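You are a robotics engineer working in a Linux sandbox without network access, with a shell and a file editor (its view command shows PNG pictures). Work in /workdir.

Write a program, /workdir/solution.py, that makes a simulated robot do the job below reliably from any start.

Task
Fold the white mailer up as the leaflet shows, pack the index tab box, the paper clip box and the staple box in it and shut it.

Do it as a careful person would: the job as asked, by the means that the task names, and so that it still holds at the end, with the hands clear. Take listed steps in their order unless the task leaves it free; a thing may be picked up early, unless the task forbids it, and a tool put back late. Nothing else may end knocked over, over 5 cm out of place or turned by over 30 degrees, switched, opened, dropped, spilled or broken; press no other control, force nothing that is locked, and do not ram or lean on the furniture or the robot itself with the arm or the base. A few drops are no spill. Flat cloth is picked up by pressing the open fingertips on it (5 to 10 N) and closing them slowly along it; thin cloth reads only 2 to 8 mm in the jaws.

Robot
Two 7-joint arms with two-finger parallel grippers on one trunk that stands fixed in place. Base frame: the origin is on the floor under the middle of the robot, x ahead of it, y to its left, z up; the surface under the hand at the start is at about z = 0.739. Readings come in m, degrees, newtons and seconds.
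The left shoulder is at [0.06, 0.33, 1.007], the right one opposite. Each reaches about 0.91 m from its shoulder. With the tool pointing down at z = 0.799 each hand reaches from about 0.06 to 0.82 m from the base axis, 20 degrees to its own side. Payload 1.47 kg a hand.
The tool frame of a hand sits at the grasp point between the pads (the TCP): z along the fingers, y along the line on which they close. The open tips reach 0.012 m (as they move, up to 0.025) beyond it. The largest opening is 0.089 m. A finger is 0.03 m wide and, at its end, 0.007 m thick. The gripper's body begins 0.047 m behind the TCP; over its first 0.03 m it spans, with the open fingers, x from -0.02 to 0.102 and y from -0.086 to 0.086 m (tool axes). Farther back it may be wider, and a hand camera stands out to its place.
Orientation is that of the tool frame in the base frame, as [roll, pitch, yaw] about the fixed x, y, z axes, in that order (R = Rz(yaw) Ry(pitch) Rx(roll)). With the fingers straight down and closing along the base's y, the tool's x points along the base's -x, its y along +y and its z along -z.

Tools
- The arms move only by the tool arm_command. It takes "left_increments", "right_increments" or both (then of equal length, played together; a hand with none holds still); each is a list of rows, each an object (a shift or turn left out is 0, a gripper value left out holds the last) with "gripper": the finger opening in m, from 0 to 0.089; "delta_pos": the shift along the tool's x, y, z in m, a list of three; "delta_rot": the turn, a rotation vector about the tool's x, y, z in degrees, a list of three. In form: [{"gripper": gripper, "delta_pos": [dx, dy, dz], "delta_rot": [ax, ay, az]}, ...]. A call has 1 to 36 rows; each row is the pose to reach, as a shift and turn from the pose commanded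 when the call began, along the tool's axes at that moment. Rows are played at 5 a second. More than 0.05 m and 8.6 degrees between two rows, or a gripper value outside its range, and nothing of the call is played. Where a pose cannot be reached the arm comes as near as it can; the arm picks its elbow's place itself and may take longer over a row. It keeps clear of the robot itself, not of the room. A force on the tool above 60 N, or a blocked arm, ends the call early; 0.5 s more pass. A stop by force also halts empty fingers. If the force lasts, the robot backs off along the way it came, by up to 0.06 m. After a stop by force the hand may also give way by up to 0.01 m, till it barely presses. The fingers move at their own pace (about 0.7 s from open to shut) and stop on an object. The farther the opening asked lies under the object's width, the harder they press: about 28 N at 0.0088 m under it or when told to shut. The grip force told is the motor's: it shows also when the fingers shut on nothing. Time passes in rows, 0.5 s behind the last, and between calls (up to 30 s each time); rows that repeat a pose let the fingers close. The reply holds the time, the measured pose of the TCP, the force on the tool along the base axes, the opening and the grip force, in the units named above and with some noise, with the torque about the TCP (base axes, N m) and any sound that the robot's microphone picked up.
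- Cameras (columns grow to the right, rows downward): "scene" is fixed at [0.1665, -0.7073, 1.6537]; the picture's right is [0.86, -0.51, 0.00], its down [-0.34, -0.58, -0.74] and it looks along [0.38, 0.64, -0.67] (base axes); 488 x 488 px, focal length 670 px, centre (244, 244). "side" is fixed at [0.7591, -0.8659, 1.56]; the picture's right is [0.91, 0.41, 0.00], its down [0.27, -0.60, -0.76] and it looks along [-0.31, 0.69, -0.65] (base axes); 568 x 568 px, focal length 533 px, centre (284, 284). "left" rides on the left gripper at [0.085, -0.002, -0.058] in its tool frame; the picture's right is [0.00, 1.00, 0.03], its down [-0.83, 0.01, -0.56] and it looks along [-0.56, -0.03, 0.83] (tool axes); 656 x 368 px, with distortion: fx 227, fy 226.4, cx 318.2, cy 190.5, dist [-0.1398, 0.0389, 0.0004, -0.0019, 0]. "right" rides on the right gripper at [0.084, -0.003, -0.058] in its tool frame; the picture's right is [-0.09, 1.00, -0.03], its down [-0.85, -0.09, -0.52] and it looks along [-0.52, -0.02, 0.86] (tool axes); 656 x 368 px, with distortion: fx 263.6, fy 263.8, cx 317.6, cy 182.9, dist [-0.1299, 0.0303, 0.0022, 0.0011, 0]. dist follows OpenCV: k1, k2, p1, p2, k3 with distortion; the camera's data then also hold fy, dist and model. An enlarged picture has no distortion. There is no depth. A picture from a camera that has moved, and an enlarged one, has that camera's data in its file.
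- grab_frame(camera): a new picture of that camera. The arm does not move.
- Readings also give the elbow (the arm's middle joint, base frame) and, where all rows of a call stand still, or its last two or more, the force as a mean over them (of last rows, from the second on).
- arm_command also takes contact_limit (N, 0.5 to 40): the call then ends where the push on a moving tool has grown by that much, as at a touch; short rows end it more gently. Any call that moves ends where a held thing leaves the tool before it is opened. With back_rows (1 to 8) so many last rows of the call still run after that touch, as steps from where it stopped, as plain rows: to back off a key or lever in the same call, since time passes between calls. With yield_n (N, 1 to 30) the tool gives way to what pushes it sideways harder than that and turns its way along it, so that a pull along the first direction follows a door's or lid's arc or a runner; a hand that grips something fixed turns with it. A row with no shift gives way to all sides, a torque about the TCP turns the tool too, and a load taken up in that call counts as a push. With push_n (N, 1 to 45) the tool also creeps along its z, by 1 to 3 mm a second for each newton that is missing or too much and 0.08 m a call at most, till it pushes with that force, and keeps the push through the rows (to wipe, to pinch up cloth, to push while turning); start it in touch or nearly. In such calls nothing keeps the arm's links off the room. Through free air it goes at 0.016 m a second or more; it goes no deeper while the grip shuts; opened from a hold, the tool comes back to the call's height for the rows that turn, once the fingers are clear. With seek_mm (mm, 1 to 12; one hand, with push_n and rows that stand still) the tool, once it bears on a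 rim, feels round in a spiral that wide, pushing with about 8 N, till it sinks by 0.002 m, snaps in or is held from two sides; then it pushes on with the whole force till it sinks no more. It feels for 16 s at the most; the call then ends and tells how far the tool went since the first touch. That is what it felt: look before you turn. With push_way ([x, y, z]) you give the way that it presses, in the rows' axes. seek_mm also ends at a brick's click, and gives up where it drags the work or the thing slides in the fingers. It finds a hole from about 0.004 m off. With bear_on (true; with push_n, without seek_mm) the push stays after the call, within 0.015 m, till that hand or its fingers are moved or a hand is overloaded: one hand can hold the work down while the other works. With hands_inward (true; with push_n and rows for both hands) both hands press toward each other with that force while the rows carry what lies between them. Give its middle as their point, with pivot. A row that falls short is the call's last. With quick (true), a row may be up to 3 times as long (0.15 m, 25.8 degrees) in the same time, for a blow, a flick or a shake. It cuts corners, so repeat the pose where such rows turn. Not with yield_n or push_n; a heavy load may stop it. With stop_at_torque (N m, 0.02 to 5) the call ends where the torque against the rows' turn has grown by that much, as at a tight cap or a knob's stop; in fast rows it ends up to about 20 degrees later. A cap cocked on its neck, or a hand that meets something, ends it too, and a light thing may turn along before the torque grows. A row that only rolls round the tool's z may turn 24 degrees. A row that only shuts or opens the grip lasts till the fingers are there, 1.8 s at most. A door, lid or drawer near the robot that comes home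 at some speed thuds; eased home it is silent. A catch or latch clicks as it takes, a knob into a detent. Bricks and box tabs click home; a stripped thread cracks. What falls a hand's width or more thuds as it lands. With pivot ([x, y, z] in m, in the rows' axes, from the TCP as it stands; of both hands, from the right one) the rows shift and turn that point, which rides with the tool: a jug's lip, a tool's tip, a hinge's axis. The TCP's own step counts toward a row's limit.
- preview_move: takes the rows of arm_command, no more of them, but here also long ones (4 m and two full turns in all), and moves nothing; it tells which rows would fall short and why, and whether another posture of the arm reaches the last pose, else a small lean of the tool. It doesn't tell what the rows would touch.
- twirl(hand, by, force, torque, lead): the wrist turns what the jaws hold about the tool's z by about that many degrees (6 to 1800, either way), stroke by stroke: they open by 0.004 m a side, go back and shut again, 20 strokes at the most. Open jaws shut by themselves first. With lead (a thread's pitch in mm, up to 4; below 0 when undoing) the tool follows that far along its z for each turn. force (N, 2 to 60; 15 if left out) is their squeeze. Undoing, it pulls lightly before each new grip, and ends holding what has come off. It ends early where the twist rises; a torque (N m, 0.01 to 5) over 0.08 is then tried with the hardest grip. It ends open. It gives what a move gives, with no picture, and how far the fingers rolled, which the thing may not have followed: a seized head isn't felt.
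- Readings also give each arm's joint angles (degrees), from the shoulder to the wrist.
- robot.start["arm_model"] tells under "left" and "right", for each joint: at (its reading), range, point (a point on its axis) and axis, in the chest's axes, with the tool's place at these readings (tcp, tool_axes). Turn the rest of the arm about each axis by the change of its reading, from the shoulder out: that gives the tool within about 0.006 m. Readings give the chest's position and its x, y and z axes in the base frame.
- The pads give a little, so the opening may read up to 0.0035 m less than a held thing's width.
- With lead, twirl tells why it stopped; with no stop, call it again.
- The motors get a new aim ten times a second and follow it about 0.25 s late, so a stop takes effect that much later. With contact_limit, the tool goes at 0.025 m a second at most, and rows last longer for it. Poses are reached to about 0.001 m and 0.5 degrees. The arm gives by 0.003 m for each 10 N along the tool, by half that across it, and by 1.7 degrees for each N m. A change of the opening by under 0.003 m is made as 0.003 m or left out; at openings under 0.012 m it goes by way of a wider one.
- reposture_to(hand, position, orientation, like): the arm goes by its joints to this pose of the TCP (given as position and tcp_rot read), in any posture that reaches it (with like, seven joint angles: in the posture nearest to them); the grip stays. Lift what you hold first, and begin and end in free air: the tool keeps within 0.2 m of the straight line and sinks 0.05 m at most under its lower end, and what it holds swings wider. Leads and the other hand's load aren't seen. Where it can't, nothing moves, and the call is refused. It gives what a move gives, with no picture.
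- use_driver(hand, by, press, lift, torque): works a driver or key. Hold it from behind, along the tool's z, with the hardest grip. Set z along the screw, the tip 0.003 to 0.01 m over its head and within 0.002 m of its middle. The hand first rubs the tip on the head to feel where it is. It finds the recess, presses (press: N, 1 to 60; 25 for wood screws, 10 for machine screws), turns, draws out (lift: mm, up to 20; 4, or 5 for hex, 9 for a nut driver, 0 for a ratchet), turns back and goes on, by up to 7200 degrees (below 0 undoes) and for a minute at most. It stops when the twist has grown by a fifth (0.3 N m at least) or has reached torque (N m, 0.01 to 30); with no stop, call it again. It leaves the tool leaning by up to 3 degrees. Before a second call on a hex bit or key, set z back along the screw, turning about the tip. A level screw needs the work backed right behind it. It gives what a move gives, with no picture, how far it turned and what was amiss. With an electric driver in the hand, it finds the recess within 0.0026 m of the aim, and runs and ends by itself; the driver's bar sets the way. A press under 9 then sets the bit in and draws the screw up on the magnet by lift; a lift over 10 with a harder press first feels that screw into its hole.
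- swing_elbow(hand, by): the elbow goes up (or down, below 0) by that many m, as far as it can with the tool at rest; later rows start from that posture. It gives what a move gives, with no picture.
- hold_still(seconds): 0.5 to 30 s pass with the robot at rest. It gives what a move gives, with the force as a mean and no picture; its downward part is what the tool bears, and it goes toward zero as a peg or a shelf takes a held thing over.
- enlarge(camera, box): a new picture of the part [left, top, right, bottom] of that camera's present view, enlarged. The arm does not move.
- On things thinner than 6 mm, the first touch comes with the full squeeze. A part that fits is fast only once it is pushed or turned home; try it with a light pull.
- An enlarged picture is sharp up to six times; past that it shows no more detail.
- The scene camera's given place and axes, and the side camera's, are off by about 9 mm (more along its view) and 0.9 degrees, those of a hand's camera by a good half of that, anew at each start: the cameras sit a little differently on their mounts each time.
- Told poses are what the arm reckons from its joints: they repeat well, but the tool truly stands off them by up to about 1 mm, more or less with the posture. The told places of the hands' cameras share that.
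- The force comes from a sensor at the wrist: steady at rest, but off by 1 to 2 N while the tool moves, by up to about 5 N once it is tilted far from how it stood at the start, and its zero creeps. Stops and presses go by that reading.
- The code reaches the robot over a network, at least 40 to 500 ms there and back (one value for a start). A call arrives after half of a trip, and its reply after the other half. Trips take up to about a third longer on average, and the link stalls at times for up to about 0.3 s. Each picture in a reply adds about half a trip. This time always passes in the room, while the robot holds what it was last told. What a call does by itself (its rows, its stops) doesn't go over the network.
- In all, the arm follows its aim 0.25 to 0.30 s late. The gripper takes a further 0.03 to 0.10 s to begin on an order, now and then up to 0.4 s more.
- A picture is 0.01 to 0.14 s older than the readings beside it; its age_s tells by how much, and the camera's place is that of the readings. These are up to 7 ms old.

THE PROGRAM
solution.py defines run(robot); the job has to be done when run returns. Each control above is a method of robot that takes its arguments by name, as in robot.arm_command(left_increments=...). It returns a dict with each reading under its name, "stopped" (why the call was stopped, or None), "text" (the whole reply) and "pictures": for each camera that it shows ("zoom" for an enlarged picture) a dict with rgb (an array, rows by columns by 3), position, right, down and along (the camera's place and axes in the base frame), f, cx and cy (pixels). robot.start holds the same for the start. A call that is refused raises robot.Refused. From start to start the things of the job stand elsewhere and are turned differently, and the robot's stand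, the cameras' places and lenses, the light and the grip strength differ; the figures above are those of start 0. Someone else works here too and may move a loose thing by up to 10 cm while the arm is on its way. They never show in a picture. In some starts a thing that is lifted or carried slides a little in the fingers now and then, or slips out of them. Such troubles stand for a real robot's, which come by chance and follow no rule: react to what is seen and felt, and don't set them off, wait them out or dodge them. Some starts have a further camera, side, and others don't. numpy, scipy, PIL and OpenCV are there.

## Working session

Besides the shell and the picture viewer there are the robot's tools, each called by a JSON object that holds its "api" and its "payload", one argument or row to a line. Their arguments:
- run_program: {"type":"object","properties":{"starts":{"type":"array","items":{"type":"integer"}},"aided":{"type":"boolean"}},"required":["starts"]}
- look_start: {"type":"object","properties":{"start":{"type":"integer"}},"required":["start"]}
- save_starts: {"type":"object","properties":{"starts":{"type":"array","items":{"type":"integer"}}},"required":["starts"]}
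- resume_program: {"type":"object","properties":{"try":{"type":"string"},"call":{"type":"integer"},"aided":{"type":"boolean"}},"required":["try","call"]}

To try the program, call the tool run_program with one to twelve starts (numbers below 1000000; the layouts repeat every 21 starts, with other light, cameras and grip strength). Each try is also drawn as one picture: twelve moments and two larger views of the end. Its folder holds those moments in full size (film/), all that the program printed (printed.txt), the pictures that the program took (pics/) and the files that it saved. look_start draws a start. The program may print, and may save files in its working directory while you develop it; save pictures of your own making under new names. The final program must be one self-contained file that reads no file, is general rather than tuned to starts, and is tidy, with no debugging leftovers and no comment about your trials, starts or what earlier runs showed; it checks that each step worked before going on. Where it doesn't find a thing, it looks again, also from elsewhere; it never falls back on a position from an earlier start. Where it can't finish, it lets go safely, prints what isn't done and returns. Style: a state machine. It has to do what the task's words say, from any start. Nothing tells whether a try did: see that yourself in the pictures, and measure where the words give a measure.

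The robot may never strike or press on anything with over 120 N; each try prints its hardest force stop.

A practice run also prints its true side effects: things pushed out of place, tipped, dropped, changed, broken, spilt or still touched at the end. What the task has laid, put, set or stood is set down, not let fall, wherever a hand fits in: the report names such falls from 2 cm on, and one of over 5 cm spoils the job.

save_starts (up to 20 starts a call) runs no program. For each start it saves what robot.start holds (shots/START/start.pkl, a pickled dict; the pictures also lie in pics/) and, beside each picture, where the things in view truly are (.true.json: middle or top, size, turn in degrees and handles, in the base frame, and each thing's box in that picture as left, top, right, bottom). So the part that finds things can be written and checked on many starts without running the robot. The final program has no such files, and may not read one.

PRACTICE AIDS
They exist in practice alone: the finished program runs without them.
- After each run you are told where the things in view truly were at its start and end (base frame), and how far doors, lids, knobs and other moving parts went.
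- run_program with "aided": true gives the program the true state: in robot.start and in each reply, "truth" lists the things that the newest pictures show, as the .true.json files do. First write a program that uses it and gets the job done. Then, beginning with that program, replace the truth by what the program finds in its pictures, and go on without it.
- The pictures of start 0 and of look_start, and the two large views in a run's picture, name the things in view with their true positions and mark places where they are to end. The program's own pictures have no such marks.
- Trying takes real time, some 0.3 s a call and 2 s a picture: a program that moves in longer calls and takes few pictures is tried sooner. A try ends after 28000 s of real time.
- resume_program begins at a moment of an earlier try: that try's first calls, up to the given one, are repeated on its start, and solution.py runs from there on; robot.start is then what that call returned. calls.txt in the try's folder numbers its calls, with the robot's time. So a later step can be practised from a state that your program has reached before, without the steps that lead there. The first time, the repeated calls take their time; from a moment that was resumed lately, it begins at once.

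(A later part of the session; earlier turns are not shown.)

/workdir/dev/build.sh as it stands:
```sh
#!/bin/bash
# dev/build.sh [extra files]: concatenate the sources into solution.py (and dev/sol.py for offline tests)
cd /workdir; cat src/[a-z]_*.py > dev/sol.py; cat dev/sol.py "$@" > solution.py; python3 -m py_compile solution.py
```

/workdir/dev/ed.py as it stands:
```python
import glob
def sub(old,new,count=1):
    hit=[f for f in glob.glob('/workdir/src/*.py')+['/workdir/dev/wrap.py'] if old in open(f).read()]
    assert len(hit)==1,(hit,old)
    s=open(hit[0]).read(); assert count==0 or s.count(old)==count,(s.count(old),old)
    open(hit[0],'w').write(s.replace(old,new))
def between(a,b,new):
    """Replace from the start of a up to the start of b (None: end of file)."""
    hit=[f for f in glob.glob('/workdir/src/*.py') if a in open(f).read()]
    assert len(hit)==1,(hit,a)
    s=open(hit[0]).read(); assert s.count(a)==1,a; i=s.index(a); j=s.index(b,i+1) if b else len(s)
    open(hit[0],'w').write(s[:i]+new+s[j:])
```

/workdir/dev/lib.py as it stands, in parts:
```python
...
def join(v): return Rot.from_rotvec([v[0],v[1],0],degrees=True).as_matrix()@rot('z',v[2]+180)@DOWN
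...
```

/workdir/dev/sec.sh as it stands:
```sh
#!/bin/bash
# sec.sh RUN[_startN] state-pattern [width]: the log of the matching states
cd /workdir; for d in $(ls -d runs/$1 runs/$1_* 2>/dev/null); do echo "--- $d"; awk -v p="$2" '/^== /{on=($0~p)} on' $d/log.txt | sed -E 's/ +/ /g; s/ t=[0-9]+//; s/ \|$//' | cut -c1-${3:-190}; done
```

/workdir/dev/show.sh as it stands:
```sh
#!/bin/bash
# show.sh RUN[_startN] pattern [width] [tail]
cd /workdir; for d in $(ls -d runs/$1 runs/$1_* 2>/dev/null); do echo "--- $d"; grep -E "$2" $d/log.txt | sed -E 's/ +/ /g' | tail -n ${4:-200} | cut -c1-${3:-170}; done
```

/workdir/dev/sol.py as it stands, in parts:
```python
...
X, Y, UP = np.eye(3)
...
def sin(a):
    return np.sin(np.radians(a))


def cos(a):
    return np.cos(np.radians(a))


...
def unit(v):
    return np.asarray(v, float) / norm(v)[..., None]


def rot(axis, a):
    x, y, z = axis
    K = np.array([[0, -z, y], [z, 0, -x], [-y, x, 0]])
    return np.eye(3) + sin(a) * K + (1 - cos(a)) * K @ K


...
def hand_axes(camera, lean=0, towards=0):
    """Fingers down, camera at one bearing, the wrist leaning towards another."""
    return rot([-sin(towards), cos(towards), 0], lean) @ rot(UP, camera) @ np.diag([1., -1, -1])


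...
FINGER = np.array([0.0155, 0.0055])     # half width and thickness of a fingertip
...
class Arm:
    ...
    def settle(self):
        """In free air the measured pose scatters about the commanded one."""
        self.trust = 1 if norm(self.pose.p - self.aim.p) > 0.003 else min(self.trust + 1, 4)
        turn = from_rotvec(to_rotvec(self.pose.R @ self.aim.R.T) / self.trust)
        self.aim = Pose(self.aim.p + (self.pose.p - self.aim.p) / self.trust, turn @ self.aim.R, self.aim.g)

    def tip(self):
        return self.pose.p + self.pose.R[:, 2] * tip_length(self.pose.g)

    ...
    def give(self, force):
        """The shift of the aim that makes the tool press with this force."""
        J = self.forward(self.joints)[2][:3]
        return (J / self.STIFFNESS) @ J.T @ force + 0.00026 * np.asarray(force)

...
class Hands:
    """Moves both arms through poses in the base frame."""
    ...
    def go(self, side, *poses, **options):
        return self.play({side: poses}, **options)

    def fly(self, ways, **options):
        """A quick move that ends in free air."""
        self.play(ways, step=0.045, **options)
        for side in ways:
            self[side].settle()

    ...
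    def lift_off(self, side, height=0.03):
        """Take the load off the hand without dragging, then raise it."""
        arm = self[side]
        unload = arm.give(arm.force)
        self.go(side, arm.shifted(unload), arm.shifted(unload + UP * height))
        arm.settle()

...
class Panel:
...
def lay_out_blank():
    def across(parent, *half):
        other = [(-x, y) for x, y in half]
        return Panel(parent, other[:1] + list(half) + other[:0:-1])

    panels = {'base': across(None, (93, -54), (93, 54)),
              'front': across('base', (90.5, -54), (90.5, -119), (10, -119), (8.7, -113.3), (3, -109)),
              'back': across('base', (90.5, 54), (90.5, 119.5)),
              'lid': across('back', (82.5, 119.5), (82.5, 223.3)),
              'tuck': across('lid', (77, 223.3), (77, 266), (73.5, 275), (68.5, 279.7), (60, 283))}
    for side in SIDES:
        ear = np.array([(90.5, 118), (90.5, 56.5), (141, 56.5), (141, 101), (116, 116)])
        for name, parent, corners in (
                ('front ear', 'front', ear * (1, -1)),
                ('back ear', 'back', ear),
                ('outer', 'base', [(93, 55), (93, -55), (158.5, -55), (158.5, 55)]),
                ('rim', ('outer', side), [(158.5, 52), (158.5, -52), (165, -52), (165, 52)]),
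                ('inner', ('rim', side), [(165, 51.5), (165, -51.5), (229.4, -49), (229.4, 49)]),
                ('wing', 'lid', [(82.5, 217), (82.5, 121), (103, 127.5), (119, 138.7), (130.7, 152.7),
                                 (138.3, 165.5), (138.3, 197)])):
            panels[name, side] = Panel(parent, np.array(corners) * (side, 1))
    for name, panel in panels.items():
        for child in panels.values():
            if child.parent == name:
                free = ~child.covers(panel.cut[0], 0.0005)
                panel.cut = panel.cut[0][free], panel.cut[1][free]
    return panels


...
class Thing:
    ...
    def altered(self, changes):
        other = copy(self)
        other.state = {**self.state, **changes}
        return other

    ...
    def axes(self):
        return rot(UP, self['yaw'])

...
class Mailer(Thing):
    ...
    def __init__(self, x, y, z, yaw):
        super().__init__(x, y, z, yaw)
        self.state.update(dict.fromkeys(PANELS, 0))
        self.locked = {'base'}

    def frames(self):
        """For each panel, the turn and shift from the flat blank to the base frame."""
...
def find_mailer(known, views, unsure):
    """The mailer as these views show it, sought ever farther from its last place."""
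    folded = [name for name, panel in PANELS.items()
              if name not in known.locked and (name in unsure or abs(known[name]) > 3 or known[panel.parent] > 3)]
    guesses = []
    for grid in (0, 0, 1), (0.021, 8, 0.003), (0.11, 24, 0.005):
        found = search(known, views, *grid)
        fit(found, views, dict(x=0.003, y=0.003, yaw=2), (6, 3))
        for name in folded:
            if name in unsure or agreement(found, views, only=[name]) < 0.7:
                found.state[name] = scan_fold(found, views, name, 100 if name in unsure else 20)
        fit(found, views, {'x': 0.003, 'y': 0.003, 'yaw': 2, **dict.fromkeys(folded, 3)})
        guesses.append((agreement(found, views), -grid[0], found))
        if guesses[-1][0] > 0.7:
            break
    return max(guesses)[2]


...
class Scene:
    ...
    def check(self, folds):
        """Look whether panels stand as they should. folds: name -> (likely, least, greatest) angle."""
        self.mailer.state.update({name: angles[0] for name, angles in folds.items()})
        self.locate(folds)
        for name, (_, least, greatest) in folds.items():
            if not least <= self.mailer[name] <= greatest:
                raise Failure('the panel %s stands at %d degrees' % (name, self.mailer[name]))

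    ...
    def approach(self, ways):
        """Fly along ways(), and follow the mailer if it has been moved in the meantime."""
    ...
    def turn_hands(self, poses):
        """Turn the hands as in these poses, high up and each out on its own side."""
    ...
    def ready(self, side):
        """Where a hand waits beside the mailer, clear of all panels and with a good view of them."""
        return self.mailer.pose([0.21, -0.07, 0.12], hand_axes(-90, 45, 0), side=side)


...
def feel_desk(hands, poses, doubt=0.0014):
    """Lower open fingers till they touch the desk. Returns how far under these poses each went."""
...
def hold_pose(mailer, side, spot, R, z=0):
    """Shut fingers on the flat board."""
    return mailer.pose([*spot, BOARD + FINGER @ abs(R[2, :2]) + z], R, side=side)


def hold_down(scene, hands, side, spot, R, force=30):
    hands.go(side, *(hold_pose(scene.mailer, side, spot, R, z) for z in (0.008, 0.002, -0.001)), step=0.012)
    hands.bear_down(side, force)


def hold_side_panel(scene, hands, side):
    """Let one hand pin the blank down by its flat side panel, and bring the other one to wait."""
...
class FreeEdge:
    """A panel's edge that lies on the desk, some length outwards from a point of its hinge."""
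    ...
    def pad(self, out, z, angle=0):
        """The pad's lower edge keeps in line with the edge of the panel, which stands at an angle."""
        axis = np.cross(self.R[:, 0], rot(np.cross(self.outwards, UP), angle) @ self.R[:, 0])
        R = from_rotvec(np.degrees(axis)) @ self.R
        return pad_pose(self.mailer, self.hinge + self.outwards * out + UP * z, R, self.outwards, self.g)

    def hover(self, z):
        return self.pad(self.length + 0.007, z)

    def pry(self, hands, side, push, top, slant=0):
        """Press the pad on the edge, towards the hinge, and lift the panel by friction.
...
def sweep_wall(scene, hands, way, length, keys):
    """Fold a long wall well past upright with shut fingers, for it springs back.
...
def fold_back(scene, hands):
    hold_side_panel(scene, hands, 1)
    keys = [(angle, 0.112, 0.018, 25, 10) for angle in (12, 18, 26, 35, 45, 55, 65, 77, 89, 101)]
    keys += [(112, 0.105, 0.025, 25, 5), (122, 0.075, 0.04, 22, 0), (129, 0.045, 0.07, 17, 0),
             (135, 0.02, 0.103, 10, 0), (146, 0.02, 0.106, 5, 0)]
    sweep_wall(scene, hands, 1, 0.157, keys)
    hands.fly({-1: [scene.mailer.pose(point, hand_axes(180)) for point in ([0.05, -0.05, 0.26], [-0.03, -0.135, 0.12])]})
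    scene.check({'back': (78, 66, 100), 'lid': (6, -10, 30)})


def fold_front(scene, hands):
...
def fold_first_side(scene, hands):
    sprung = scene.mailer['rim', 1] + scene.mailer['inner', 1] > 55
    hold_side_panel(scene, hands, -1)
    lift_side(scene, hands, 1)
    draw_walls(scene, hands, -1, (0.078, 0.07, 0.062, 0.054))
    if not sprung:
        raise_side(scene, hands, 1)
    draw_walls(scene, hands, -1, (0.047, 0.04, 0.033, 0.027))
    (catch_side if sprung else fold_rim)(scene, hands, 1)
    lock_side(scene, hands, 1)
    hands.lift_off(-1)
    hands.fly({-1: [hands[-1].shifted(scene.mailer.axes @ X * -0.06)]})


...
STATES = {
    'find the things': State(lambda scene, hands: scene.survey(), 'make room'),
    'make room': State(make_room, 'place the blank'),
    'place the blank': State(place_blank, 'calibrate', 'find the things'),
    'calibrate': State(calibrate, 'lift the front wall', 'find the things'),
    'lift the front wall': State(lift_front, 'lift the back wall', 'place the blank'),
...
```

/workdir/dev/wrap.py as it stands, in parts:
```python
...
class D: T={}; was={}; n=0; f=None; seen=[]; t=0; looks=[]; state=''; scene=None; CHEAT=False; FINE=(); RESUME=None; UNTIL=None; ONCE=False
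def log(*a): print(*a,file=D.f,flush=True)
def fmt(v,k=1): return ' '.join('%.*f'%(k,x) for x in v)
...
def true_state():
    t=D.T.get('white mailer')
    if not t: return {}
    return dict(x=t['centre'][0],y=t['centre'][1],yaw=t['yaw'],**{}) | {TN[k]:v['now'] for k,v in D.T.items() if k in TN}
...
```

```bash
cd /workdir; for s in 0 2 5 7; do echo "--- $s"; dev/sec.sh 079_start$s 'lift the back'; done
```

```text
--- 0
--- runs/079_start0
== lift the back wall call 137
#138 approach L(145.9 -1.2 26.7) F(0 1 -0)
 look20 0.90 err(-0.4 -0.4 -0.2) 
#141 hold_down L(146.0 -1.4 6.2) F(-0 0 1)
#142 bear_down L(146.2 -1.2 6.0) F(-1 1 32)
#143 hold_side_panel R(-210.3 -70.5 120.9) F(0 -0 1)
#144 approach R(90.8 178.1 31.8) F(0 0 0) o79.6
 look21 0.91 err(0.2 0.3 -0.1) 
#147 feel_desk R(90.8 178.3 5.6) F(0 0 1) o79.6
#148 feel_desk R(90.8 178.5 3.7) F(0 -0 1) o79.6
#149 feel_desk R(90.7 178.2 3.1) F(0 0 1) o79.6
#150 feel_desk R(90.8 178.4 3.1) F(0 0 1) o79.6
#151 feel_desk R(90.5 178.0 2.2) F(-0 -0 1) o79.6
#152 feel_desk R(91.2 178.1 2.1) F(0 0 2) o80.1
#153 pry R(90.5 170.6 1.7) F(1 5 3) o80.8/4
#154 pry R(90.1 170.1 1.7) F(2 9 3) o81.6/6
#155 pry R(90.0 170.1 1.7) F(2 9 3) o81.6/6
#156 pry R(89.5 169.8 5.4) F(1 8 1) o81.3/4
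#157 pry R(89.1 164.4 37.2) F(-0 8 1) o81.3/4 | x=536 back=8 lid=9
#158 pry R(90.3 155.1 62.2) F(-0 8 2) o81.3/4 | w+=2 back=14 lid=15
#159 pry R(94.0 109.0 120.5) F(-0 5 4) o80.8/3 | back=40 lid=18
#160 pry R(90.7 180.7 91.7) F(0 -0 0) o79.6 | back=12 lid=3
 look22 0.89 err(-0.3 0.4 0.4) 
 check back=12 err(-0.3 0.4 0.4) 
--- 2
--- runs/079_start2
== lift the back wall call 136
#137 approach L(146.0 -0.0 26.6) F(1 -1 0)
 look20 0.94 err(-1.0 0.3 -0.4) 
#140 hold_down L(146.0 -0.5 6.1) F(1 -0 0)
#141 bear_down L(146.0 -0.4 5.9) F(-0 2 34)
#142 hold_side_panel R(-210.0 -69.8 120.1) F(-0 1 -0)
#143 approach R(91.0 178.0 31.7) F(-0 0 0) o80.0
 look21 0.92 err(-0.7 0.1 -0.4) 
#146 feel_desk R(91.3 178.2 5.3) F(0 0 -0) o80.0
#147 feel_desk R(90.8 178.2 3.5) F(-0 0 -0) o80.0
#148 feel_desk R(90.9 178.2 3.0) F(-0 1 0) o80.0
#149 feel_desk R(91.4 177.5 2.1) F(-0 1 -0) o80.0
#150 feel_desk R(91.4 177.7 1.9) F(0 0 1) o80.0
#151 feel_desk R(91.3 177.6 1.8) F(1 0 3) o80.3/1
#152 pry R(91.3 169.6 1.5) F(-0 4 3) o80.9/3
#153 pry R(91.3 169.3 1.3) F(0 9 3) o81.5/6
#154 pry R(91.3 169.3 1.3) F(0 9 3) o81.5/5
#155 pry R(90.9 169.5 5.1) F(2 8 0) o81.2/4
#156 pry R(90.9 164.1 37.0) F(-1 9 1) o81.5/5 | lid=9 back=8
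#157 pry R(91.2 154.7 62.2) F(0 7 2) o81.2/4 | w+=2 lid=14 back=15
#158 pry R(95.1 109.7 119.8) F(-0 5 3) o81.2/4 | lid=17 back=40
#159 pry R(90.7 179.9 91.5) F(-1 1 -0) o80.0 | lid=3 back=12
 look22 0.92 err(-0.9 -0.1 -0.1) 
 check back=12 err(-0.9 -0.1 -0.1) 
--- 5
--- runs/079_start5
== lift the back wall call 158
#159 approach L(146.1 -0.4 27.4) F(-1 -0 1)
 look22 0.89 err(-1.0 -0.1 0.3) 
#162 hold_down L(145.6 -0.5 6.1) F(-1 -1 2)
#163 bear_down L(145.9 -0.2 5.7) F(-2 2 34)
#164 hold_side_panel R(-210.5 -70.6 120.5) F(1 -1 0)
#165 approach R(90.4 178.5 32.3) F(0 -0 0) o79.9
 look23 0.88 err(0.1 -0.2 0.5) 
#168 feel_desk R(90.1 178.9 5.0) F(-0 -1 -0) o79.9
#169 feel_desk R(90.2 178.1 3.5) F(0 -1 0) o79.9
#170 feel_desk R(90.0 178.0 2.5) F(0 -0 -0) o79.9
#171 feel_desk R(89.7 178.9 2.2) F(0 -0 0) o79.9
#172 feel_desk R(90.0 177.9 2.1) F(-1 -1 2) o79.9/1
#173 pry R(89.9 171.0 1.8) F(1 4 1) o80.7/2
#174 pry R(88.6 169.5 1.9) F(1 7 2) o81.5/4 | x=525
#175 pry R(88.3 168.9 1.7) F(-0 8 1) o81.5/5
#176 pry R(87.5 168.7 5.9) F(0 7 0) o81.3/4
#177 pry R(89.0 162.7 37.6) F(0 7 0) o81.5/4 | x=527 back=7 w+=6 lid=8
#178 pry R(88.1 147.8 62.0) F(0 -1 0) o79.9 | yaw=88 back=-0 w+=-0 lid=0
#179 pry R(93.4 103.9 115.6) F(0 -0 -0) o79.9
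#180 pry R(90.5 176.1 90.2) F(0 -0 -0) o79.9
 look24 0.89 err(0.7 -0.1 -0.2) 
 CHECK FAILED the panel back stands at 0 degrees
!! FAILURE lift the back wall : the panel back stands at 0 degrees
--- 7
--- runs/079_start7
== lift the back wall call 135
#136 approach L(146.2 -0.2 26.4) F(-0 1 -2)
 look20 0.93 err(-0.4 0.8 0.3) 
#139 hold_down L(146.5 -0.1 6.1) F(-0 1 -2)
#140 bear_down L(147.1 -0.5 6.0) F(-1 3 34)
#141 hold_side_panel R(-209.9 -69.7 120.1) F(-0 0 -0)
#142 approach R(90.4 179.0 31.7) F(0 0 -0) o79.6
 look21 0.87 err(-0.4 0.5 0.4) 
#145 feel_desk R(89.6 178.8 6.1) F(0 0 -0) o79.6
#146 feel_desk R(88.9 178.6 3.7) F(0 0 -0) o79.6
#147 feel_desk R(89.3 178.4 2.9) F(0 -0 -0) o79.6
#148 feel_desk R(89.5 178.8 3.0) F(0 -0 0) o79.6
#149 feel_desk R(89.2 178.9 2.0) F(0 -0 0) o79.6
#150 feel_desk R(89.6 178.7 2.0) F(-0 1 2) o80.1/1
#151 pry R(89.3 171.3 2.0) F(0 5 2) o80.9/3
#152 pry R(87.7 168.8 1.7) F(-0 8 2) o81.1/4 | x=550
#153 pry R(87.4 168.3 1.4) F(-2 8 4) o81.1/5
#154 pry R(86.8 168.0 4.7) F(-1 8 -0) o80.9/3 | x=552
#155 pry R(87.6 163.1 36.4) F(-1 8 1) o80.9/4 | lid=8 back=8 w+=2
#156 pry R(88.2 153.4 61.3) F(-0 7 1) o80.9/3 | lid=14 back=14 w+=6
#157 pry R(92.1 105.6 117.9) F(1 0 -1) o79.6 | lid=-1 back=4 w+=0
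#158 pry R(88.9 179.6 90.8) F(-0 -0 -1) o79.6
 look22 0.92 err(-0.7 0.5 0.6) 
 CHECK FAILED the panel back stands at 4 degrees
!! FAILURE lift the back wall : the panel back stands at 4 degrees
```

```bash
cd /workdir; cat > /tmp/exp.py <<'EOF'
D.RESUME=('079_start5','lift the back wall'); D.ONCE=True
def rel(scene,hands,edge):
    m=scene.mailer.altered(true_state()); R,t=m.frames()['wing',1]; a=hands[-1]
    s=np.sign(a.pose.R[:,1]@m.axes@Y)
    out=[]
    for x in (-.0155,.0155):
        p=a.tip()+a.pose.R@np.array([x,s*(a.pose.g/2+(a.pose.g-edge.g)/2),0]); q=(p-t)@R*1000
        out.append((q[0],(q[:2]-(82.5,217))@unit([20,55.8]),q[2]))
    log('    ',' | '.join(fmt(o) for o in sorted(out)),'b%.1f l%.1f w%.1f yaw%.1f'%(m['back'],m['lid'],m['wing',1],m['yaw']),fmt(a.force@m.axes))
def exp(scene,hands):
    hold_side_panel(scene, hands, 1)
    for cam,push,slant in (160,8,.3),(165,8,.3):
        edge = self = FreeEdge(scene.mailer, (0.104, 0.054), Y, 0.155, cam, 0.08, 3); side=-1
        scene.approach(lambda: {-1: [edge.hover(0.05), edge.hover(0.03)]})
        arm = hands[side]
        def radial(angle): return self.outwards * cos(angle) + UP * sin(angle)
        def pressing(angle, force):
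            lift = radial(angle + 90) * min(0.2, angle * 0.017) / self.length
            radius = self.length - 0.00017 * force
            pose = self.pad(radius * cos(angle), radius * sin(angle), angle)
            return pose._replace(p=pose.p + arm.give(self.mailer.axes @ (lift - (radial(angle) + X * slant) * force)))
        free = arm.force
        self.hinge[2] -= feel_desk(hands, {side: self.hover(0)})[side] + 0.0002
        hands.go(side, pressing(0, 0), pressing(0, push / 2))
        for angles, force in ((0,), push + 1), ((0,), push + 1), ((1, 2), push), ((5,), push),((9,), push), ((14,), push),((14,)*5, push),((14,)*5, push),((17,), push):
            hands.go(side, *(pressing(angle, force) for angle in angles))
            felt = (arm.force - free) @ self.mailer.axes @ radial(angles[-1])
            self.length -= np.clip((force - felt) * 0.0006, -0.002, 0.002)
            rel(scene,hands,edge)
        hands.go(side,pressing(8,6),pressing(1,3),self.hover(.003),self.hover(.03)); arm.settle()
    raise KeyboardInterrupt
STATES['lift the back wall']=STATES['lift the back wall']._replace(action=exp)
EOF
dev/build.sh dev/wrap.py /tmp/exp.py
```

```text
(no output)
```

{"api": "resume_program", "payload": {
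  "try": "079_start5",
  "call": 158,
  "aided": true
}}

```text
start 5: the program ran to its end; ended at 262 s after 44 calls; force stops 0; side effects: starter box right side is still touched; starter box right roll is still touched; picture: runs/082_start5/film.png
truly, at the start (base frame, m): white mailer middle [0.54, -0.046, 0.751], turned -68.0 degrees; index tab box middle [0.886, -0.343, 0.757], turned 169.0 degrees; white mailer inside top [0.543, -0.045, 0.753], turned -68.0 degrees; paper clip box middle [0.524, 0.33, 0.758], turned -17.0 degrees; staple box middle [0.415, -0.259, 0.758], turned -91.0 degrees; white mailer left inner wall middle [0.465, 0.136, 0.751], turned to 0.0 degrees (shut 90.0, open 0.0); white mailer left wall top middle [0.478, 0.104, 0.751], turned to 0.0 degrees (shut 90.0, open 0.0); white mailer left outer wall middle [0.492, 0.071, 0.751], turned to -0.0 degrees (shut 90.0, open 0.0); white mailer right front ear middle [0.504, -0.184, 0.751], turned to -0.0 degrees (shut 90.0, open 0.0); white mailer left front ear middle [0.418, 0.027, 0.751], turned to -0.0 degrees (shut 90.0, open 0.0); white mailer left back ear middle [0.575, 0.092, 0.751], turned to 0.0 degrees (shut 90.0, open 0.0); white mailer front wall middle [0.46, -0.079, 0.751], turned to 0.0 degrees (shut 90.0, open 0.0); white mailer right outer wall middle [0.587, -0.163, 0.751], turned to -0.0 degrees (shut 90.0, open 0.0); white mailer right wall top middle [0.601, -0.196, 0.751], turned to 0.0 degrees (shut 90.0, open 0.0); white mailer right inner wall middle [0.614, -0.228, 0.751], turned to 0.0 degrees (shut 90.0, open 0.0); white mailer left lid wing middle [0.658, 0.117, 0.751], turned to 0.0 degrees (shut 90.0, open 0.0)
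truly, at the end (base frame, m): white mailer middle [0.533, 0.002, 0.751], turned 89.0 degrees; index tab box middle [0.702, -0.34, 0.757], turned 169.0 degrees; white mailer inside top [0.529, 0.003, 0.753], turned 89.0 degrees; paper clip box middle [0.524, 0.33, 0.758], turned -17.0 degrees; staple box middle [0.391, -0.319, 0.758], turned -100.0 degrees; white mailer right wall top middle [0.535, 0.164, 0.751], turned to 0.3 degrees (shut 90.0, open 0.0); white mailer right inner wall middle [0.536, 0.2, 0.751], turned to 0.1 degrees (shut 90.0, open 0.0); white mailer right outer wall middle [0.535, 0.128, 0.751], turned to -0.0 degrees (shut 90.0, open 0.0); white mailer right lid wing middle [0.363, 0.11, 0.752], turned to 1.1 degrees (shut 90.0, open 0.0); white mailer right front ear middle [0.618, 0.115, 0.76], turned to 0.2 degrees (shut 90.0, open 0.0); white mailer right back ear middle [0.45, 0.117, 0.751], turned to 0.0 degrees (shut 90.0, open 0.0); white mailer lid middle [0.362, 0.004, 0.751], turned to -0.3 degrees (shut 90.0, open 0.0); white mailer tuck flap middle [0.281, 0.005, 0.751], turned to 0.6 degrees (shut 90.0, open 0.0); white mailer back wall middle [0.447, 0.003, 0.751], turned to 0.2 degrees (shut 90.0, open 0.0); white mailer front wall middle [0.618, 0.002, 0.761], turned to 17.0 degrees (shut 90.0, open 0.0); white mailer left lid wing middle [0.361, -0.102, 0.751], turned to -0.0 degrees (shut 90.0, open 0.0)
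truly, parts that move: white mailer left inner wall turns from 90 (shut) to 0 (open) degrees: 0 at the start, 0 to 0 on the way, 0 at the end; white mailer left wall top turns from 90 (shut) to 0 (open) degrees: 0 at the start, 0 to 0 on the way, -0 at the end; white mailer left outer wall turns from 90 (shut) to 0 (open) degrees: -0 at the start, -0 to -0 on the way, 0 at the end; white mailer right front ear turns from 90 (shut) to 0 (open) degrees: -0 at the start, -0 to 0.2 on the way, 0.2 at the end; white mailer left front ear turns from 90 (shut) to 0 (open) degrees: -0 at the start, -0 to -0 on the way, 0 at the end; white mailer left back ear turns from 90 (shut) to 0 (open) degrees: 0 at the start, 0 to 0 on the way, 0 at the end; white mailer front wall turns from 90 (shut) to 0 (open) degrees: 0 at the start, 0 to 42.1 on the way, 17 at the end; white mailer right outer wall turns from 90 (shut) to 0 (open) degrees: -0 at the start, -0 to 0.1 on the way, -0 at the end
```

```bash
cd /workdir; dev/show.sh 082 '^     |look|!!'
```

```text
--- runs/082_start5
 look0 0.91 err(-1.1 -0.1 0.4) 
 look1 0.89 err(0.1 -0.3 0.6) 
 88.7 -0.5 -1.5 | 117.8 -0.6 -1.6 b0.0 l0.0 w-0.1 yaw87.0 0.6 7.6 2.4
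 88.7 -0.5 -1.5 | 117.8 -0.6 -1.6 b0.0 l0.0 w-0.1 yaw87.0 0.6 7.5 2.5
 88.0 -0.6 -1.5 | 117.1 -0.6 -1.7 b0.9 l0.6 w-0.2 yaw87.0 -0.1 7.0 -0.7
 87.3 -0.4 -1.5 | 116.5 -0.4 -1.7 b2.7 l2.5 w0.1 yaw87.0 -0.3 7.5 -0.1
 88.3 -0.1 -0.1 | 117.4 -0.1 -1.6 b4.7 l4.8 w2.7 yaw87.0 0.1 6.7 0.5
 88.5 -0.1 1.4 | 117.5 -0.2 -1.2 b6.9 l7.9 w5.2 yaw87.0 0.5 6.8 0.7
 88.4 -0.2 1.5 | 117.4 -0.3 -1.2 b7.0 l7.9 w5.2 yaw87.0 0.2 7.1 0.9
 88.4 -0.4 1.6 | 117.5 -0.4 -1.2 b6.8 l7.9 w5.2 yaw87.0 -0.5 8.6 1.4
 91.7 -0.9 2.6 | 120.5 -1.5 -0.6 b8.6 l9.5 w6.4 yaw88.0 0.1 7.2 0.8
 look2 0.87 err(0.1 -1.0 -0.1) 
 87.3 0.4 -1.4 | 117.2 3.1 -1.5 b0.0 l-0.0 w-0.0 yaw88.0 0.3 8.2 1.0
 87.0 0.1 -1.3 | 116.9 2.8 -1.4 b0.0 l-0.0 w-0.0 yaw88.0 0.1 8.2 0.9
 89.3 -0.0 -1.4 | 119.1 2.2 -1.5 b0.9 l0.7 w-0.0 yaw89.0 -0.5 6.9 -0.1
 89.5 -0.2 -1.5 | 119.3 1.9 -1.6 b2.7 l2.4 w-0.0 yaw89.0 -0.3 7.0 -0.1
 89.5 -0.9 -1.2 | 119.3 1.3 -1.3 b5.3 l5.0 w0.2 yaw89.0 0.2 6.5 0.2
 89.6 -0.6 -0.5 | 119.4 1.6 -0.6 b8.1 l7.9 w0.7 yaw89.0 0.1 7.0 0.5
 89.5 -0.8 -0.4 | 119.3 1.4 -0.6 b8.1 l7.9 w0.8 yaw89.0 0.1 7.0 0.6
 89.5 -0.8 -0.4 | 119.3 1.4 -0.6 b8.1 l7.9 w0.8 yaw89.0 -0.0 6.9 0.6
 89.5 -1.3 -0.2 | 119.3 0.9 -0.4 b9.9 l9.6 w1.2 yaw89.0 0.1 6.9 0.9
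```

```bash
cd /workdir
PYTHONPATH=dev python3 - <<'EOF'
from ed import *
between('def lift_front(','def sweep_wall(','''def pry_wall(scene, hands, edge, *how):
    """Pry a long wall up while the other hand pins the base down."""
    mailer, spot, R = scene.mailer, (0, 0.022), hand_axes(-90, 35, 0)
    scene.approach(lambda: {1: [hold_pose(mailer, 1, spot, R, z) for z in (0.06, 0.02)], -1: [edge.hover(0.08), edge.hover(0.025)]})
    hold_down(scene, hands, 1, spot, R)
    edge.pry(hands, -1, *how)
    hands.lift_off(1)
    hands.fly({1: [scene.ready(1)], -1: [edge.hover(0.1)]})


def lift_front(scene, hands):
    """Raise the front wall's edge far enough for a finger to get behind it."""
    edge = FreeEdge(scene.mailer, (-0.04, -0.054), -Y, 0.065, 180)
    scene.turn_hands({1: scene.ready(1), -1: edge.hover(0)})
    pry_wall(scene, hands, edge, 12, 48)
    scene.check({'front': (14, 8, 60)})


def lift_back(scene, hands):
    """The same for the back wall, which is lifted with the lid by a wing's edge."""
    if scene.mailer['back'] < 10:
        pry_wall(scene, hands, FreeEdge(scene.mailer, (-0.104, 0.054), Y, 0.156, 196, 0.08, 3), 7.5, 52, -0.36)
        scene.check({'back': (13, 9, 60)})


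''')
EOF
cat > /tmp/exp.py <<'EOF'
D.RESUME=('079_start5','lift the back wall'); D.ONCE=True; D.UNTIL='fold the front wall'
def rel(scene,hands,g=.08):
    m=scene.mailer.altered(true_state()); R,t=m.frames()['wing',-1]; a=hands[-1]
    s=np.sign(a.pose.R[:,1]@m.axes@Y)
    out=[]
    for x in (-.0155,.0155):
        p=a.tip()+a.pose.R@np.array([x,s*(a.pose.g/2+(a.pose.g-g)/2),0]); q=(p-t)@R*1000*(-1,1,1)
        out.append((q[0],(q[:2]-(82.5,217))@unit([20,55.8]),q[2]))
    log('    ',' | '.join(fmt(o) for o in sorted(out)),'b%.1f l%.1f w%.1f yaw%.1f'%(m['back'],m['lid'],m['wing',-1],m['yaw']),'n,t,z',fmt(a.force@R@rot(UP,19.7)[:,[1,0,2]]))
_go=Hands.go
def go(s,side,*poses,**k):
    r=_go(s,side,*poses,**k)
    if traceback.extract_stack()[-2].name=='pry': rel(D.scene,s)
    return r
Hands.go=go
EOF
dev/build.sh dev/wrap.py /tmp/exp.py
```

```text
(no output)
```

{"api": "resume_program", "payload": {
  "try": "079_start5",
  "call": 158,
  "aided": true
}}

```text
start 5: the program ran to its end; ended at 238 s after 22 calls; force stops 0; side effects: none; picture: runs/083_start5/film.png
truly, at the start (base frame, m): white mailer middle [0.54, -0.046, 0.751], turned -68.0 degrees; index tab box middle [0.886, -0.343, 0.757], turned 169.0 degrees; white mailer inside top [0.543, -0.045, 0.753], turned -68.0 degrees; paper clip box middle [0.524, 0.33, 0.758], turned -17.0 degrees; staple box middle [0.415, -0.259, 0.758], turned -91.0 degrees; white mailer left inner wall middle [0.465, 0.136, 0.751], turned to 0.0 degrees (shut 90.0, open 0.0); white mailer left wall top middle [0.478, 0.104, 0.751], turned to 0.0 degrees (shut 90.0, open 0.0); white mailer left outer wall middle [0.492, 0.071, 0.751], turned to -0.0 degrees (shut 90.0, open 0.0);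 white mailer right front ear middle [0.504, -0.184, 0.751], turned to -0.0 degrees (shut 90.0, open 0.0); white mailer left front ear middle [0.418, 0.027, 0.751], turned to -0.0 degrees (shut 90.0, open 0.0); white mailer left back ear middle [0.575, 0.092, 0.751], turned to 0.0 degrees (shut 90.0, open 0.0); white mailer front wall middle [0.46, -0.079, 0.751], turned to 0.0 degrees (shut 90.0, open 0.0); white mailer right outer wall middle [0.587, -0.163, 0.751], turned to -0.0 degrees (shut 90.0, open 0.0); white mailer right wall top middle [0.601, -0.196, 0.751], turned to 0.0 degrees (shut 90.0, open 0.0); white mailer right inner wall middle [0.614, -0.228, 0.751], turned to 0.0 degrees (shut 90.0, open 0.0); white mailer left lid wing middle [0.658, 0.117, 0.751], turned to 0.0 degrees (shut 90.0, open 0.0)
truly, at the end (base frame, m): white mailer middle [0.523, 0.003, 0.763], turned 87.0 degrees; index tab box middle [0.702, -0.34, 0.757], turned 169.0 degrees; white mailer inside top [0.518, 0.003, 0.763], turned 87.0 degrees; paper clip box middle [0.524, 0.33, 0.758], turned -17.0 degrees; staple box middle [0.391, -0.319, 0.758], turned -100.0 degrees; white mailer left lid wing middle [0.347, -0.094, 0.752], turned to 1.3 degrees (shut 90.0, open 0.0); white mailer right inner wall middle [0.533, 0.2, 0.763], turned to 0.1 degrees (shut 90.0, open 0.0); white mailer lid middle [0.352, 0.012, 0.752], turned to 0.9 degrees (shut 90.0, open 0.0); white mailer right front ear middle [0.608, 0.113, 0.789], turned to 0.2 degrees (shut 90.0, open 0.0); white mailer left back ear middle [0.433, -0.106, 0.751], turned to 0.0 degrees (shut 90.0, open 0.0); white mailer right wall top middle [0.531, 0.165, 0.763], turned to -0.1 degrees (shut 90.0, open 0.0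); white mailer tuck flap middle [0.271, 0.016, 0.753], turned to 0.0 degrees (shut 90.0, open 0.0); white mailer back wall middle [0.437, 0.007, 0.751], turned to 11.8 degrees (shut 90.0, open 0.0); white mailer right outer wall middle [0.529, 0.129, 0.763], turned to 0.1 degrees (shut 90.0, open 0.0); white mailer left outer wall middle [0.516, -0.123, 0.763], turned to 0.0 degrees (shut 90.0, open 0.0); white mailer left wall top middle [0.514, -0.159, 0.763], turned to -0.0 degrees (shut 90.0, open 0.0)
truly, parts that move: white mailer left inner wall turns from 90 (shut) to 0 (open) degrees: 0 at the start, 0 to 0 on the way, 0 at the end; white mailer left wall top turns from 90 (shut) to 0 (open) degrees: 0 at the start, 0 to 0 on the way, -0 at the end; white mailer left outer wall turns from 90 (shut) to 0 (open) degrees: -0 at the start, -0 to -0 on the way, 0 at the end; white mailer right front ear turns from 90 (shut) to 0 (open) degrees: -0 at the start, -0 to 0.2 on the way, 0.2 at the end; white mailer left front ear turns from 90 (shut) to 0 (open) degrees: -0 at the start, -0 to -0 on the way, 0 at the end; white mailer left back ear turns from 90 (shut) to 0 (open) degrees: 0 at the start, 0 to 0 on the way, 0 at the end; white mailer front wall turns from 90 (shut) to 0 (open) degrees: 0 at the start, 0 to 17 on the way, 17 at the end; white mailer right outer wall turns from 90 (shut) to 0 (open) degrees: -0 at the start, -0 to 0.1 on the way, 0.1 at the end
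```

```bash
cd /workdir; dev/show.sh 083 '^     |look|check|!!|sweep|approach'
```

```text
--- runs/083_start5
#159 t=216 approach L(-0.8 21.5 26.2) F(-1 -1 1) R(-93.2 178.5 27.2) F(0 -0 0) o79.9 | x=523 y=2 yaw=86 front=17 ind(702 -340 757 y169 t0) pap(524 330 758 y-17 t0) sta(39
 look0 0.92 err(-1.3 0.9 0.7) 
 91.0 0.8 -1.4 | 120.7 2.4 -1.3 b0.0 l-0.0 w0.0 yaw86.0 n,t,z 4.1 0.2 2.4
 89.0 0.8 -1.4 | 118.8 2.9 -1.3 b-0.0 l0.0 w0.1 yaw87.0 n,t,z 6.4 0.5 -0.1
 89.0 0.8 -1.4 | 118.9 2.9 -1.3 b0.0 l-0.0 w0.1 yaw87.0 n,t,z 7.3 0.7 0.7
 89.0 0.2 -1.4 | 118.8 2.2 -1.3 b1.1 l0.8 w0.2 yaw87.0 n,t,z 6.0 -0.3 -0.5
 89.2 -0.5 -1.4 | 119.0 1.7 -1.8 b8.4 l8.0 w1.9 yaw87.0 n,t,z 7.5 -0.5 -1.5
 89.2 -0.7 -0.9 | 119.0 1.5 -1.1 b15.3 l13.0 w2.2 yaw87.0 n,t,z 5.3 1.3 -2.3
 89.0 -1.1 -0.1 | 118.8 1.0 -0.9 b41.1 l15.5 w2.8 yaw87.0 n,t,z 5.2 1.6 -1.8
 89.6 23.6 48.6 | 119.5 26.0 49.8 b11.9 l1.1 w1.3 yaw87.0 n,t,z -0.2 -0.1 -0.1
 look1 0.72 err(-0.4 0.6 0.2) front=38/17 back=1/12 fe+=16/0 fe-=18/0
!! FAILURE lift the back wall : the panel back stands at 0 degrees
```

```bash
cd /workdir
PYTHONPATH=dev python3 - <<'EOF'
from ed import *
between('def pry_wall(','def sweep_wall(','''def pry_wall(scene, hands, edge, *how):
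    """Pry a long wall up while the other hand pins the base down."""
    spot, R = (0, 0.022), hand_axes(-90, 35, 0)
    if not hands[1].bearing_on:
        scene.turn_hands({1: scene.ready(1), -1: edge.hover(0)})
        scene.approach(lambda: {1: [hold_pose(scene.mailer, 1, spot, R, 0.02)], -1: [edge.hover(0.08)]})
        hold_down(scene, hands, 1, spot, R)
    scene.approach(lambda: {-1: [edge.hover(0.08), edge.hover(0.025)]})
    edge.pry(hands, -1, *how)
    hands.fly({-1: [edge.hover(0.1)]})


def lift_front(scene, hands):
    """Raise the front wall's edge far enough for a finger to get behind it."""
    pry_wall(scene, hands, FreeEdge(scene.mailer, (-0.04, -0.054), -Y, 0.065, 180), 12, 48)
    scene.check({'front': (14, 8, 60)})


def lift_back(scene, hands):
    """The same for the back wall, which is lifted with the lid by a wing's edge."""
    if scene.mailer['back'] < 9:
        pry_wall(scene, hands, FreeEdge(scene.mailer, (-0.104, 0.054), Y, 0.155, 196, 0.08, 3), 8, 54, -0.36)
        hold_side_panel(scene, hands, -1)
        scene.check({'back': (13, 9, 60)})


''')
sub("""    panels = {'base': across(None, (93, -54), (93, 54)),""","""    panels = {'base': across(None, (93, 54), (93, -54)),""")
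sub("""    \"\"\"Its state also holds each panel's fold angle.\"\"\"""","""    \"\"\"Its state also holds each panel's fold angle. The base's is how far the lid's weight tips it.\"\"\"""")
sub("self.locked = {'base'}","self.locked = set()")
sub("abs(known[name]) > 3 or known[panel.parent] > 3)]","abs(known[name]) > 3 or known.state.get(panel.parent, 0) > 3)]")
sub("""    hands.go(side, *(hold_pose(scene.mailer, side, spot, R, z) for z in (0.008, 0.002, -0.001)), step=0.012)
""","""    scene.mailer.state['base'] = 0
    hands.go(side, *(hold_pose(scene.mailer, side, spot, R, z) for z in (0.008, 0.002, -0.001)), step=0.012)
""")
sub("BOARD + FINGER @ abs(R[2, :2]) + z], R, side=side)","BOARD + FINGER @ abs(R[2, :2]) + z + 0.08 * sin(mailer['base'])], R, side=side)")
sub("""    scene.check({'back': (78, 66, 100), 'lid': (6, -10, 30)})
""","""    scene.check({'back': (78, 66, 100), 'lid': (6, -10, 30)})
    scene.mailer.locked.add('base')
""")
sub("""        hold_side_panel(scene, hands, -1)
        scene.check({'back'""","""        scene.mailer.state['back'] = 13
        hold_side_panel(scene, hands, -1)
        scene.check({'back'""")
EOF
dev/sec.sh 079_start2 'fold the|lock' 200 | grep -v feel_desk
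```

```text
--- runs/079_start2
== fold the back wall call 161
#162 sweep_wall R(112.4 216.9 11.8) F(-0 0 0)
#163 sweep_wall R(22.1 18.4 36.3) F(0 3 7) | be+=-4 back=139
#164 sweep_wall R(21.6 13.6 28.5) F(4 1 18) | be+=-25 back=148 be-=-25
#165 sweep_wall R(113.1 110.8 125.8) F(-0 0 0) | be+=-10 back=76
#166 sweep_wall R(114.7 108.3 225.1) F(-0 1 0)
#167 fold_back R(-30.1 -135.0 121.9) F(-0 1 -0)
 look23 0.88 err(-0.8 0.1 -0.1) be-=-11/-25
 check back=76 lid=4 err(-0.8 0.1 -0.1) be-=-11/-25
== fold the front wall call 169
#170 sweep_wall R(-45.6 -132.8 5.9) F(-1 1 -0)
#171 sweep_wall R(-45.8 -18.5 37.6) F(0 -5 3) | x=564 fe+=-4 be-=-10 fe-=-3 front=138
#172 sweep_wall R(-45.7 -12.0 29.4) F(-0 -7 16) | fe+=-27 fe-=-27 front=149
#173 sweep_wall R(-45.1 -82.4 43.2) F(-0 1 -0) | fe+=-10 fe-=-10 front=79
#174 sweep_wall R(-45.6 -83.9 88.3) F(-0 0 0)
#175 fold_front R(-209.2 -70.3 118.5) F(-0 1 -0)
 look24 0.85 err(-0.2 0.1 0.1) 
 check front=79 err(-0.2 0.1 0.1) 
== fold the first ears call 177
#178 fold_ears R(-146.1 -94.9 20.3) F(-0 1 -0)
#179 fold_ears R(-54.9 -35.1 10.9) F(0 2 -0) | fe-=172 front=75
#180 fold_ears R(-140.2 0.1 33.5) F(-0 1 -0) | fe-=90
#181 fold_ears R(-145.5 94.8 18.5) F(-0 1 -1)
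#182 fold_ears R(-54.2 38.0 12.1) F(-1 1 0) | back=66 be-=172
#183 fold_ears R(-138.8 -0.6 34.5) F(-0 1 -1) | be-=89 fe-=74
#184 fold_ears R(-209.2 -70.2 119.5) F(0 1 -0) | front=70
 look25 0.80 err(0.0 -0.0 0.1) back=74/65 lid=-11/4 tuck=7/0
 check fe-=76 be-=87 err(0.0 -0.0 0.1) back=74/65 lid=-11/4 tuck=7/0
== fold the other ears call 186
#187 approach R(-147.1 -0.5 26.9) F(-0 1 -1)
 look26 0.75 err(0.0 0.0 0.1) back=74/65 lid=-10/4 tuck=6/0 be+=-16/-10 be-=83/89 w-=-5/0
#190 hold_down R(-145.4 0.4 5.9) F(-0 1 -0)
#191 bear_down R(-145.4 0.5 5.8) F(1 3 34)
#192 lift_off L(145.5 -0.2 34.4) F(1 -1 -0)
#193 hold_side_panel L(209.3 -70.5 119.8) F(1 -1 -0)
#194 fold_ears L(145.7 -95.4 20.6) F(1 -1 0)
#195 fold_ears L(55.4 -37.3 13.5) F(3 2 3) | fe+=172 front=66
#196 fold_ears L(140.6 -0.2 34.5) F(1 -1 0) | fe+=90
#197 fold_ears L(145.0 95.0 19.4) F(0 -1 -0)
#198 fold_ears L(54.3 38.4 11.7) F(2 -2 0) | be+=172
#199 fold_ears L(139.6 0.6 34.9) F(1 -1 -0) | be+=89
#200 fold_ears L(210.1 -70.3 120.3) F(1 -1 0)
 look27 0.81 err(-1.0 -0.0 -0.0) back=74/66 lid=-9/4 tuck=6/0 be-=83/89 w-=-5/0
 check fe+=87 be+=86 err(-1.0 -0.0 -0.0) back=74/66 lid=-9/4 tuck=6/0 be-=83/89 w-=-5/0
== lock the first side call 202
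#203 approach L(209.0 -25.0 22.3) F(-0 -0 0) o60.1
 look28 0.82 err(-1.1 -0.1 0.0) back=74/66 lid=-9/4 tuck=4/0 be+=85/89 be-=83/89 w-=-5/0
#210 pry L(201.2 -24.6 2.0) F(3 1 3) o60.8/2
#211 pry L(200.6 -24.6 1.7) F(8 -0 1) o61.7/3
#212 pry L(200.5 -24.6 1.6) F(8 0 2) o61.7/4
#213 pry L(200.4 -24.8 3.5) F(8 -1 0) o61.7/4
#214 pry L(198.5 -24.6 18.3) F(8 -0 1) o61.7/4 | i+=7 r+=7
#215 pry L(194.5 -24.6 29.3) F(8 0 2) o61.7/4 | i+=12 r+=12
#216 pry L(171.7 -24.7 58.0) F(5 -0 4) o61.1/3 | i+=42 r+=14
#217 pry L(212.3 -24.4 60.9) F(0 -0 -0) o60.1 | i+=17 r+=2
 look29 0.81 err(-0.6 -0.1 -0.0) back=74/66 lid=-8/4 be+=85/89 be-=83/89 w-=-5/0
 check i+=21 err(-0.6 -0.1 -0.0) back=74/66 lid=-8/4 be+=85/89 be-=83/89 w-=-5/0
#220 lift_off R(-143.4 1.9 33.3) F(-0 1 -0)
#221 draw_walls R(-75.9 -0.4 94.0) F(-0 1 -0) o77.5
 look30 0.77 err(-1.1 0.7 0.0) back=73/66 lid=-7/4 w-=-5/0
#224 draw_walls R(-75.3 0.0 78.8) F(-0 -0 12) o77.5
#225 draw_walls R(-76.2 -0.7 75.3) F(-0 -0 11) o53.3 | back=80 be-=87 fe-=73 front=72
#226 raise_side L(270.3 -14.6 30.9) F(1 -1 0) | be-=84 fe-=71
#227 raise_side L(94.3 -13.6 91.0) F(1 -1 1) | i+=25 r+=6 o+=85
 look31 0.77 err(-0.5 1.7 -0.1) back=88/81 lid=-7/4 w-=-6/0
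 check o+=86 err(-0.5 1.7 -0.1) back=88/81 lid=-7/4 w-=-6/0
#230 draw_walls R(-75.7 -0.2 69.8) F(0 1 11) o26.4 | w+=-1 be-=90 fe-=73
#231 fold_rim L(68.6 -16.4 66.5) F(0 -0 10) | i+=55 r+=61 o+=90
#232 fold_rim L(79.5 -13.6 48.9) F(-0 1 1) o73.2/1 | i+=47
#233 lock_side L(82.0 -14.7 21.0) F(-1 -1 2) o23.6/1 | i+=97 r+=67 fe+=92 front=80
#234 lock_side L(80.1 -12.4 8.7) F(-0 -1 1) o33.5 | r+=65 fe+=89 fe-=71
#235 lock_side L(89.8 -11.6 7.2) F(-2 -1 0) o9.3/28 | i+=114
#236 lock_side L(90.4 -12.0 7.7) F(-1 1 -1) o13.3/1 | i+=116 r+=63
#237 lock_side L(81.2 -12.1 82.4) F(1 -0 -0) o49.6 | i+=72 r+=42 o+=78 fe+=87 be-=88
#238 lock_side L(87.9 -12.0 71.3) F(0 -1 1)
#239 lock_side L(87.7 -12.0 68.2) F(1 2 31) | r+=46
#240 lock_side L(87.6 -11.7 85.5) F(0 -1 0)
!! FAILURE lock the first side : the tabs did not click home
```

```bash
cd /workdir; dev/sec.sh 079_start0 'lock' 200 | grep -v -E 'feel_desk|pry|hold_'
```

```text
--- runs/079_start0
== lock the first side call 203
#204 approach L(208.8 -26.1 22.7) F(-0 0 0) o60.0
 look28 0.81 err(-0.5 0.1 0.0) back=74/66 lid=-7/4 w+=-4/1 be-=87/92 w-=-10/0
 look29 0.83 err(-0.3 0.1 -0.1) back=73/66 lid=-6/4 i+=21/17 w+=-4/1 be-=87/92 w-=-10/0
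 check i+=21 err(-0.3 0.1 -0.1) back=73/66 lid=-6/4 i+=21/17 w+=-4/1 be-=87/92 w-=-10/0
#222 lift_off R(-142.8 1.8 35.1) F(0 0 0)
#223 draw_walls R(-77.0 -0.2 94.8) F(0 -0 0) o78.0
 look30 0.75 err(-0.2 -0.0 0.0) back=73/66 lid=-6/4 w+=-3/1 be-=88/92 w-=-10/0
#226 draw_walls R(-75.7 -0.3 79.8) F(0 -2 14) o77.5
#227 draw_walls R(-74.7 0.1 76.5) F(1 -1 12) o52.4 | back=79 front=78 fe-=84
#228 raise_side L(270.2 -15.3 31.8) F(-0 -0 -0)
#229 raise_side L(94.7 -14.5 91.0) F(0 -0 0) | i+=23 r+=6 o+=86 fe+=88
 look31 0.76 err(-1.6 -0.2 -0.1) back=85/80 lid=-3/4 w+=-3/1 w-=-8/0
 check o+=86 err(-1.6 -0.2 -0.1) back=85/80 lid=-3/4 w+=-3/1 w-=-8/0
#232 draw_walls R(-75.9 -0.6 70.3) F(1 -1 11) o26.9 | w+=-1 fe-=82
#233 fold_rim L(70.7 -15.4 63.3) F(2 1 8) | i+=28 r+=93 o+=90 fe+=90
#234 fold_rim L(79.4 -14.0 49.9) F(-1 -0 1) o73.3/1 | r+=80 o+=88
#235 lock_side L(82.0 -15.2 23.4) F(-0 -0 1) o25.7/2 stopped in row 5 (left hand): the held thing left the tool | i+=60 r+=99 o+=90 front=91
#236 lock_side L(82.0 -15.2 23.2) F(-1 -1 3) o25.2/1
#237 lock_side L(79.7 -11.4 9.6) F(-1 -1 1) o34.3 | front=88
#238 lock_side L(88.9 -12.6 9.8) F(-1 0 3) o9.2/28 | i+=110 r+=70 front=85
#239 lock_side L(89.7 -11.7 8.9) F(-0 -0 1) o13.3 | i+=101 r+=78
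#240 lock_side L(82.1 -11.4 82.7) F(-0 -1 0) o50.3
#241 lock_side L(88.1 -11.9 71.9) F(-0 -0 0) | be-=91
#242 lock_side L(87.2 -11.2 67.7) F(-0 2 30) heard: click, click | i+=86 r+=94
#243 lock_side L(87.9 -11.8 85.8) F(0 -0 0)
#244 lift_off R(-75.7 -1.1 102.3) F(0 -0 0) o26.9 | yaw=90
#245 fold_first_side R(-134.4 -1.1 102.0) F(0 0 0) o26.9
== lock the other side call 245
#246 approach L(87.4 -14.9 87.3) F(-0 -0 0)
 look32 0.79 err(0.6 2.3 -0.1) back=89/80
#251 spread_ears R(-114.3 0.2 28.6) F(0 0 1) o10.0
#252 spread_ears R(-149.1 1.4 70.0) F(0 0 0) o20.4 | fe-=92
#253 approach R(-207.8 -25.2 22.6) F(0 -0 1) o59.7 | front=88
 look33 0.78 err(0.5 3.5 -0.5) back=89/80 fe-=83/92
 look34 0.81 err(-0.1 1.1 -0.3) back=89/80
 check i-=21 err(-0.1 1.1 -0.3) back=89/80
#270 raise_side R(-270.6 -14.2 31.3) F(0 -0 1) | back=88
#271 raise_side R(-95.3 -14.1 90.5) F(-1 0 2) | o-=85 r-=7 i-=26
 look35 0.83 err(-0.0 -0.6 -0.1) 
 check o-=84 err(-0.0 -0.6 -0.1) 
#274 fold_rim R(-71.0 -15.6 62.7) F(-3 2 8) | o-=90 r-=96
#275 fold_rim R(-78.6 -14.1 49.6) F(3 0 2) o73.6/2 | be-=88 o-=79 r-=75 i-=38 fe-=88
#276 lock_side R(-83.1 -16.1 23.8) F(-1 -1 6) o25.2/2 | be-=90 o-=90 r-=99 i-=60 fe-=90
#277 lock_side R(-79.8 -12.2 9.0) F(1 0 2) o34.3/1
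#278 lock_side R(-91.5 -12.9 9.2) F(-2 1 6) o9.2/28 | r-=72 i-=108
#279 lock_side R(-90.1 -12.2 8.4) F(0 0 0) o13.3 | r-=78 i-=102
#280 lock_side R(-82.3 -12.1 82.2) F(0 0 1) o50.0
#281 lock_side R(-88.5 -12.3 71.9) F(-0 0 1)
#282 lock_side R(-87.8 -12.2 67.4) F(0 2 30) heard: click, click | r-=95 i-=86
#283 lock_side R(-88.6 -11.8 85.4) F(0 0 0)
#284 lift_off L(91.4 -13.7 96.3) F(-0 0 -0)
```

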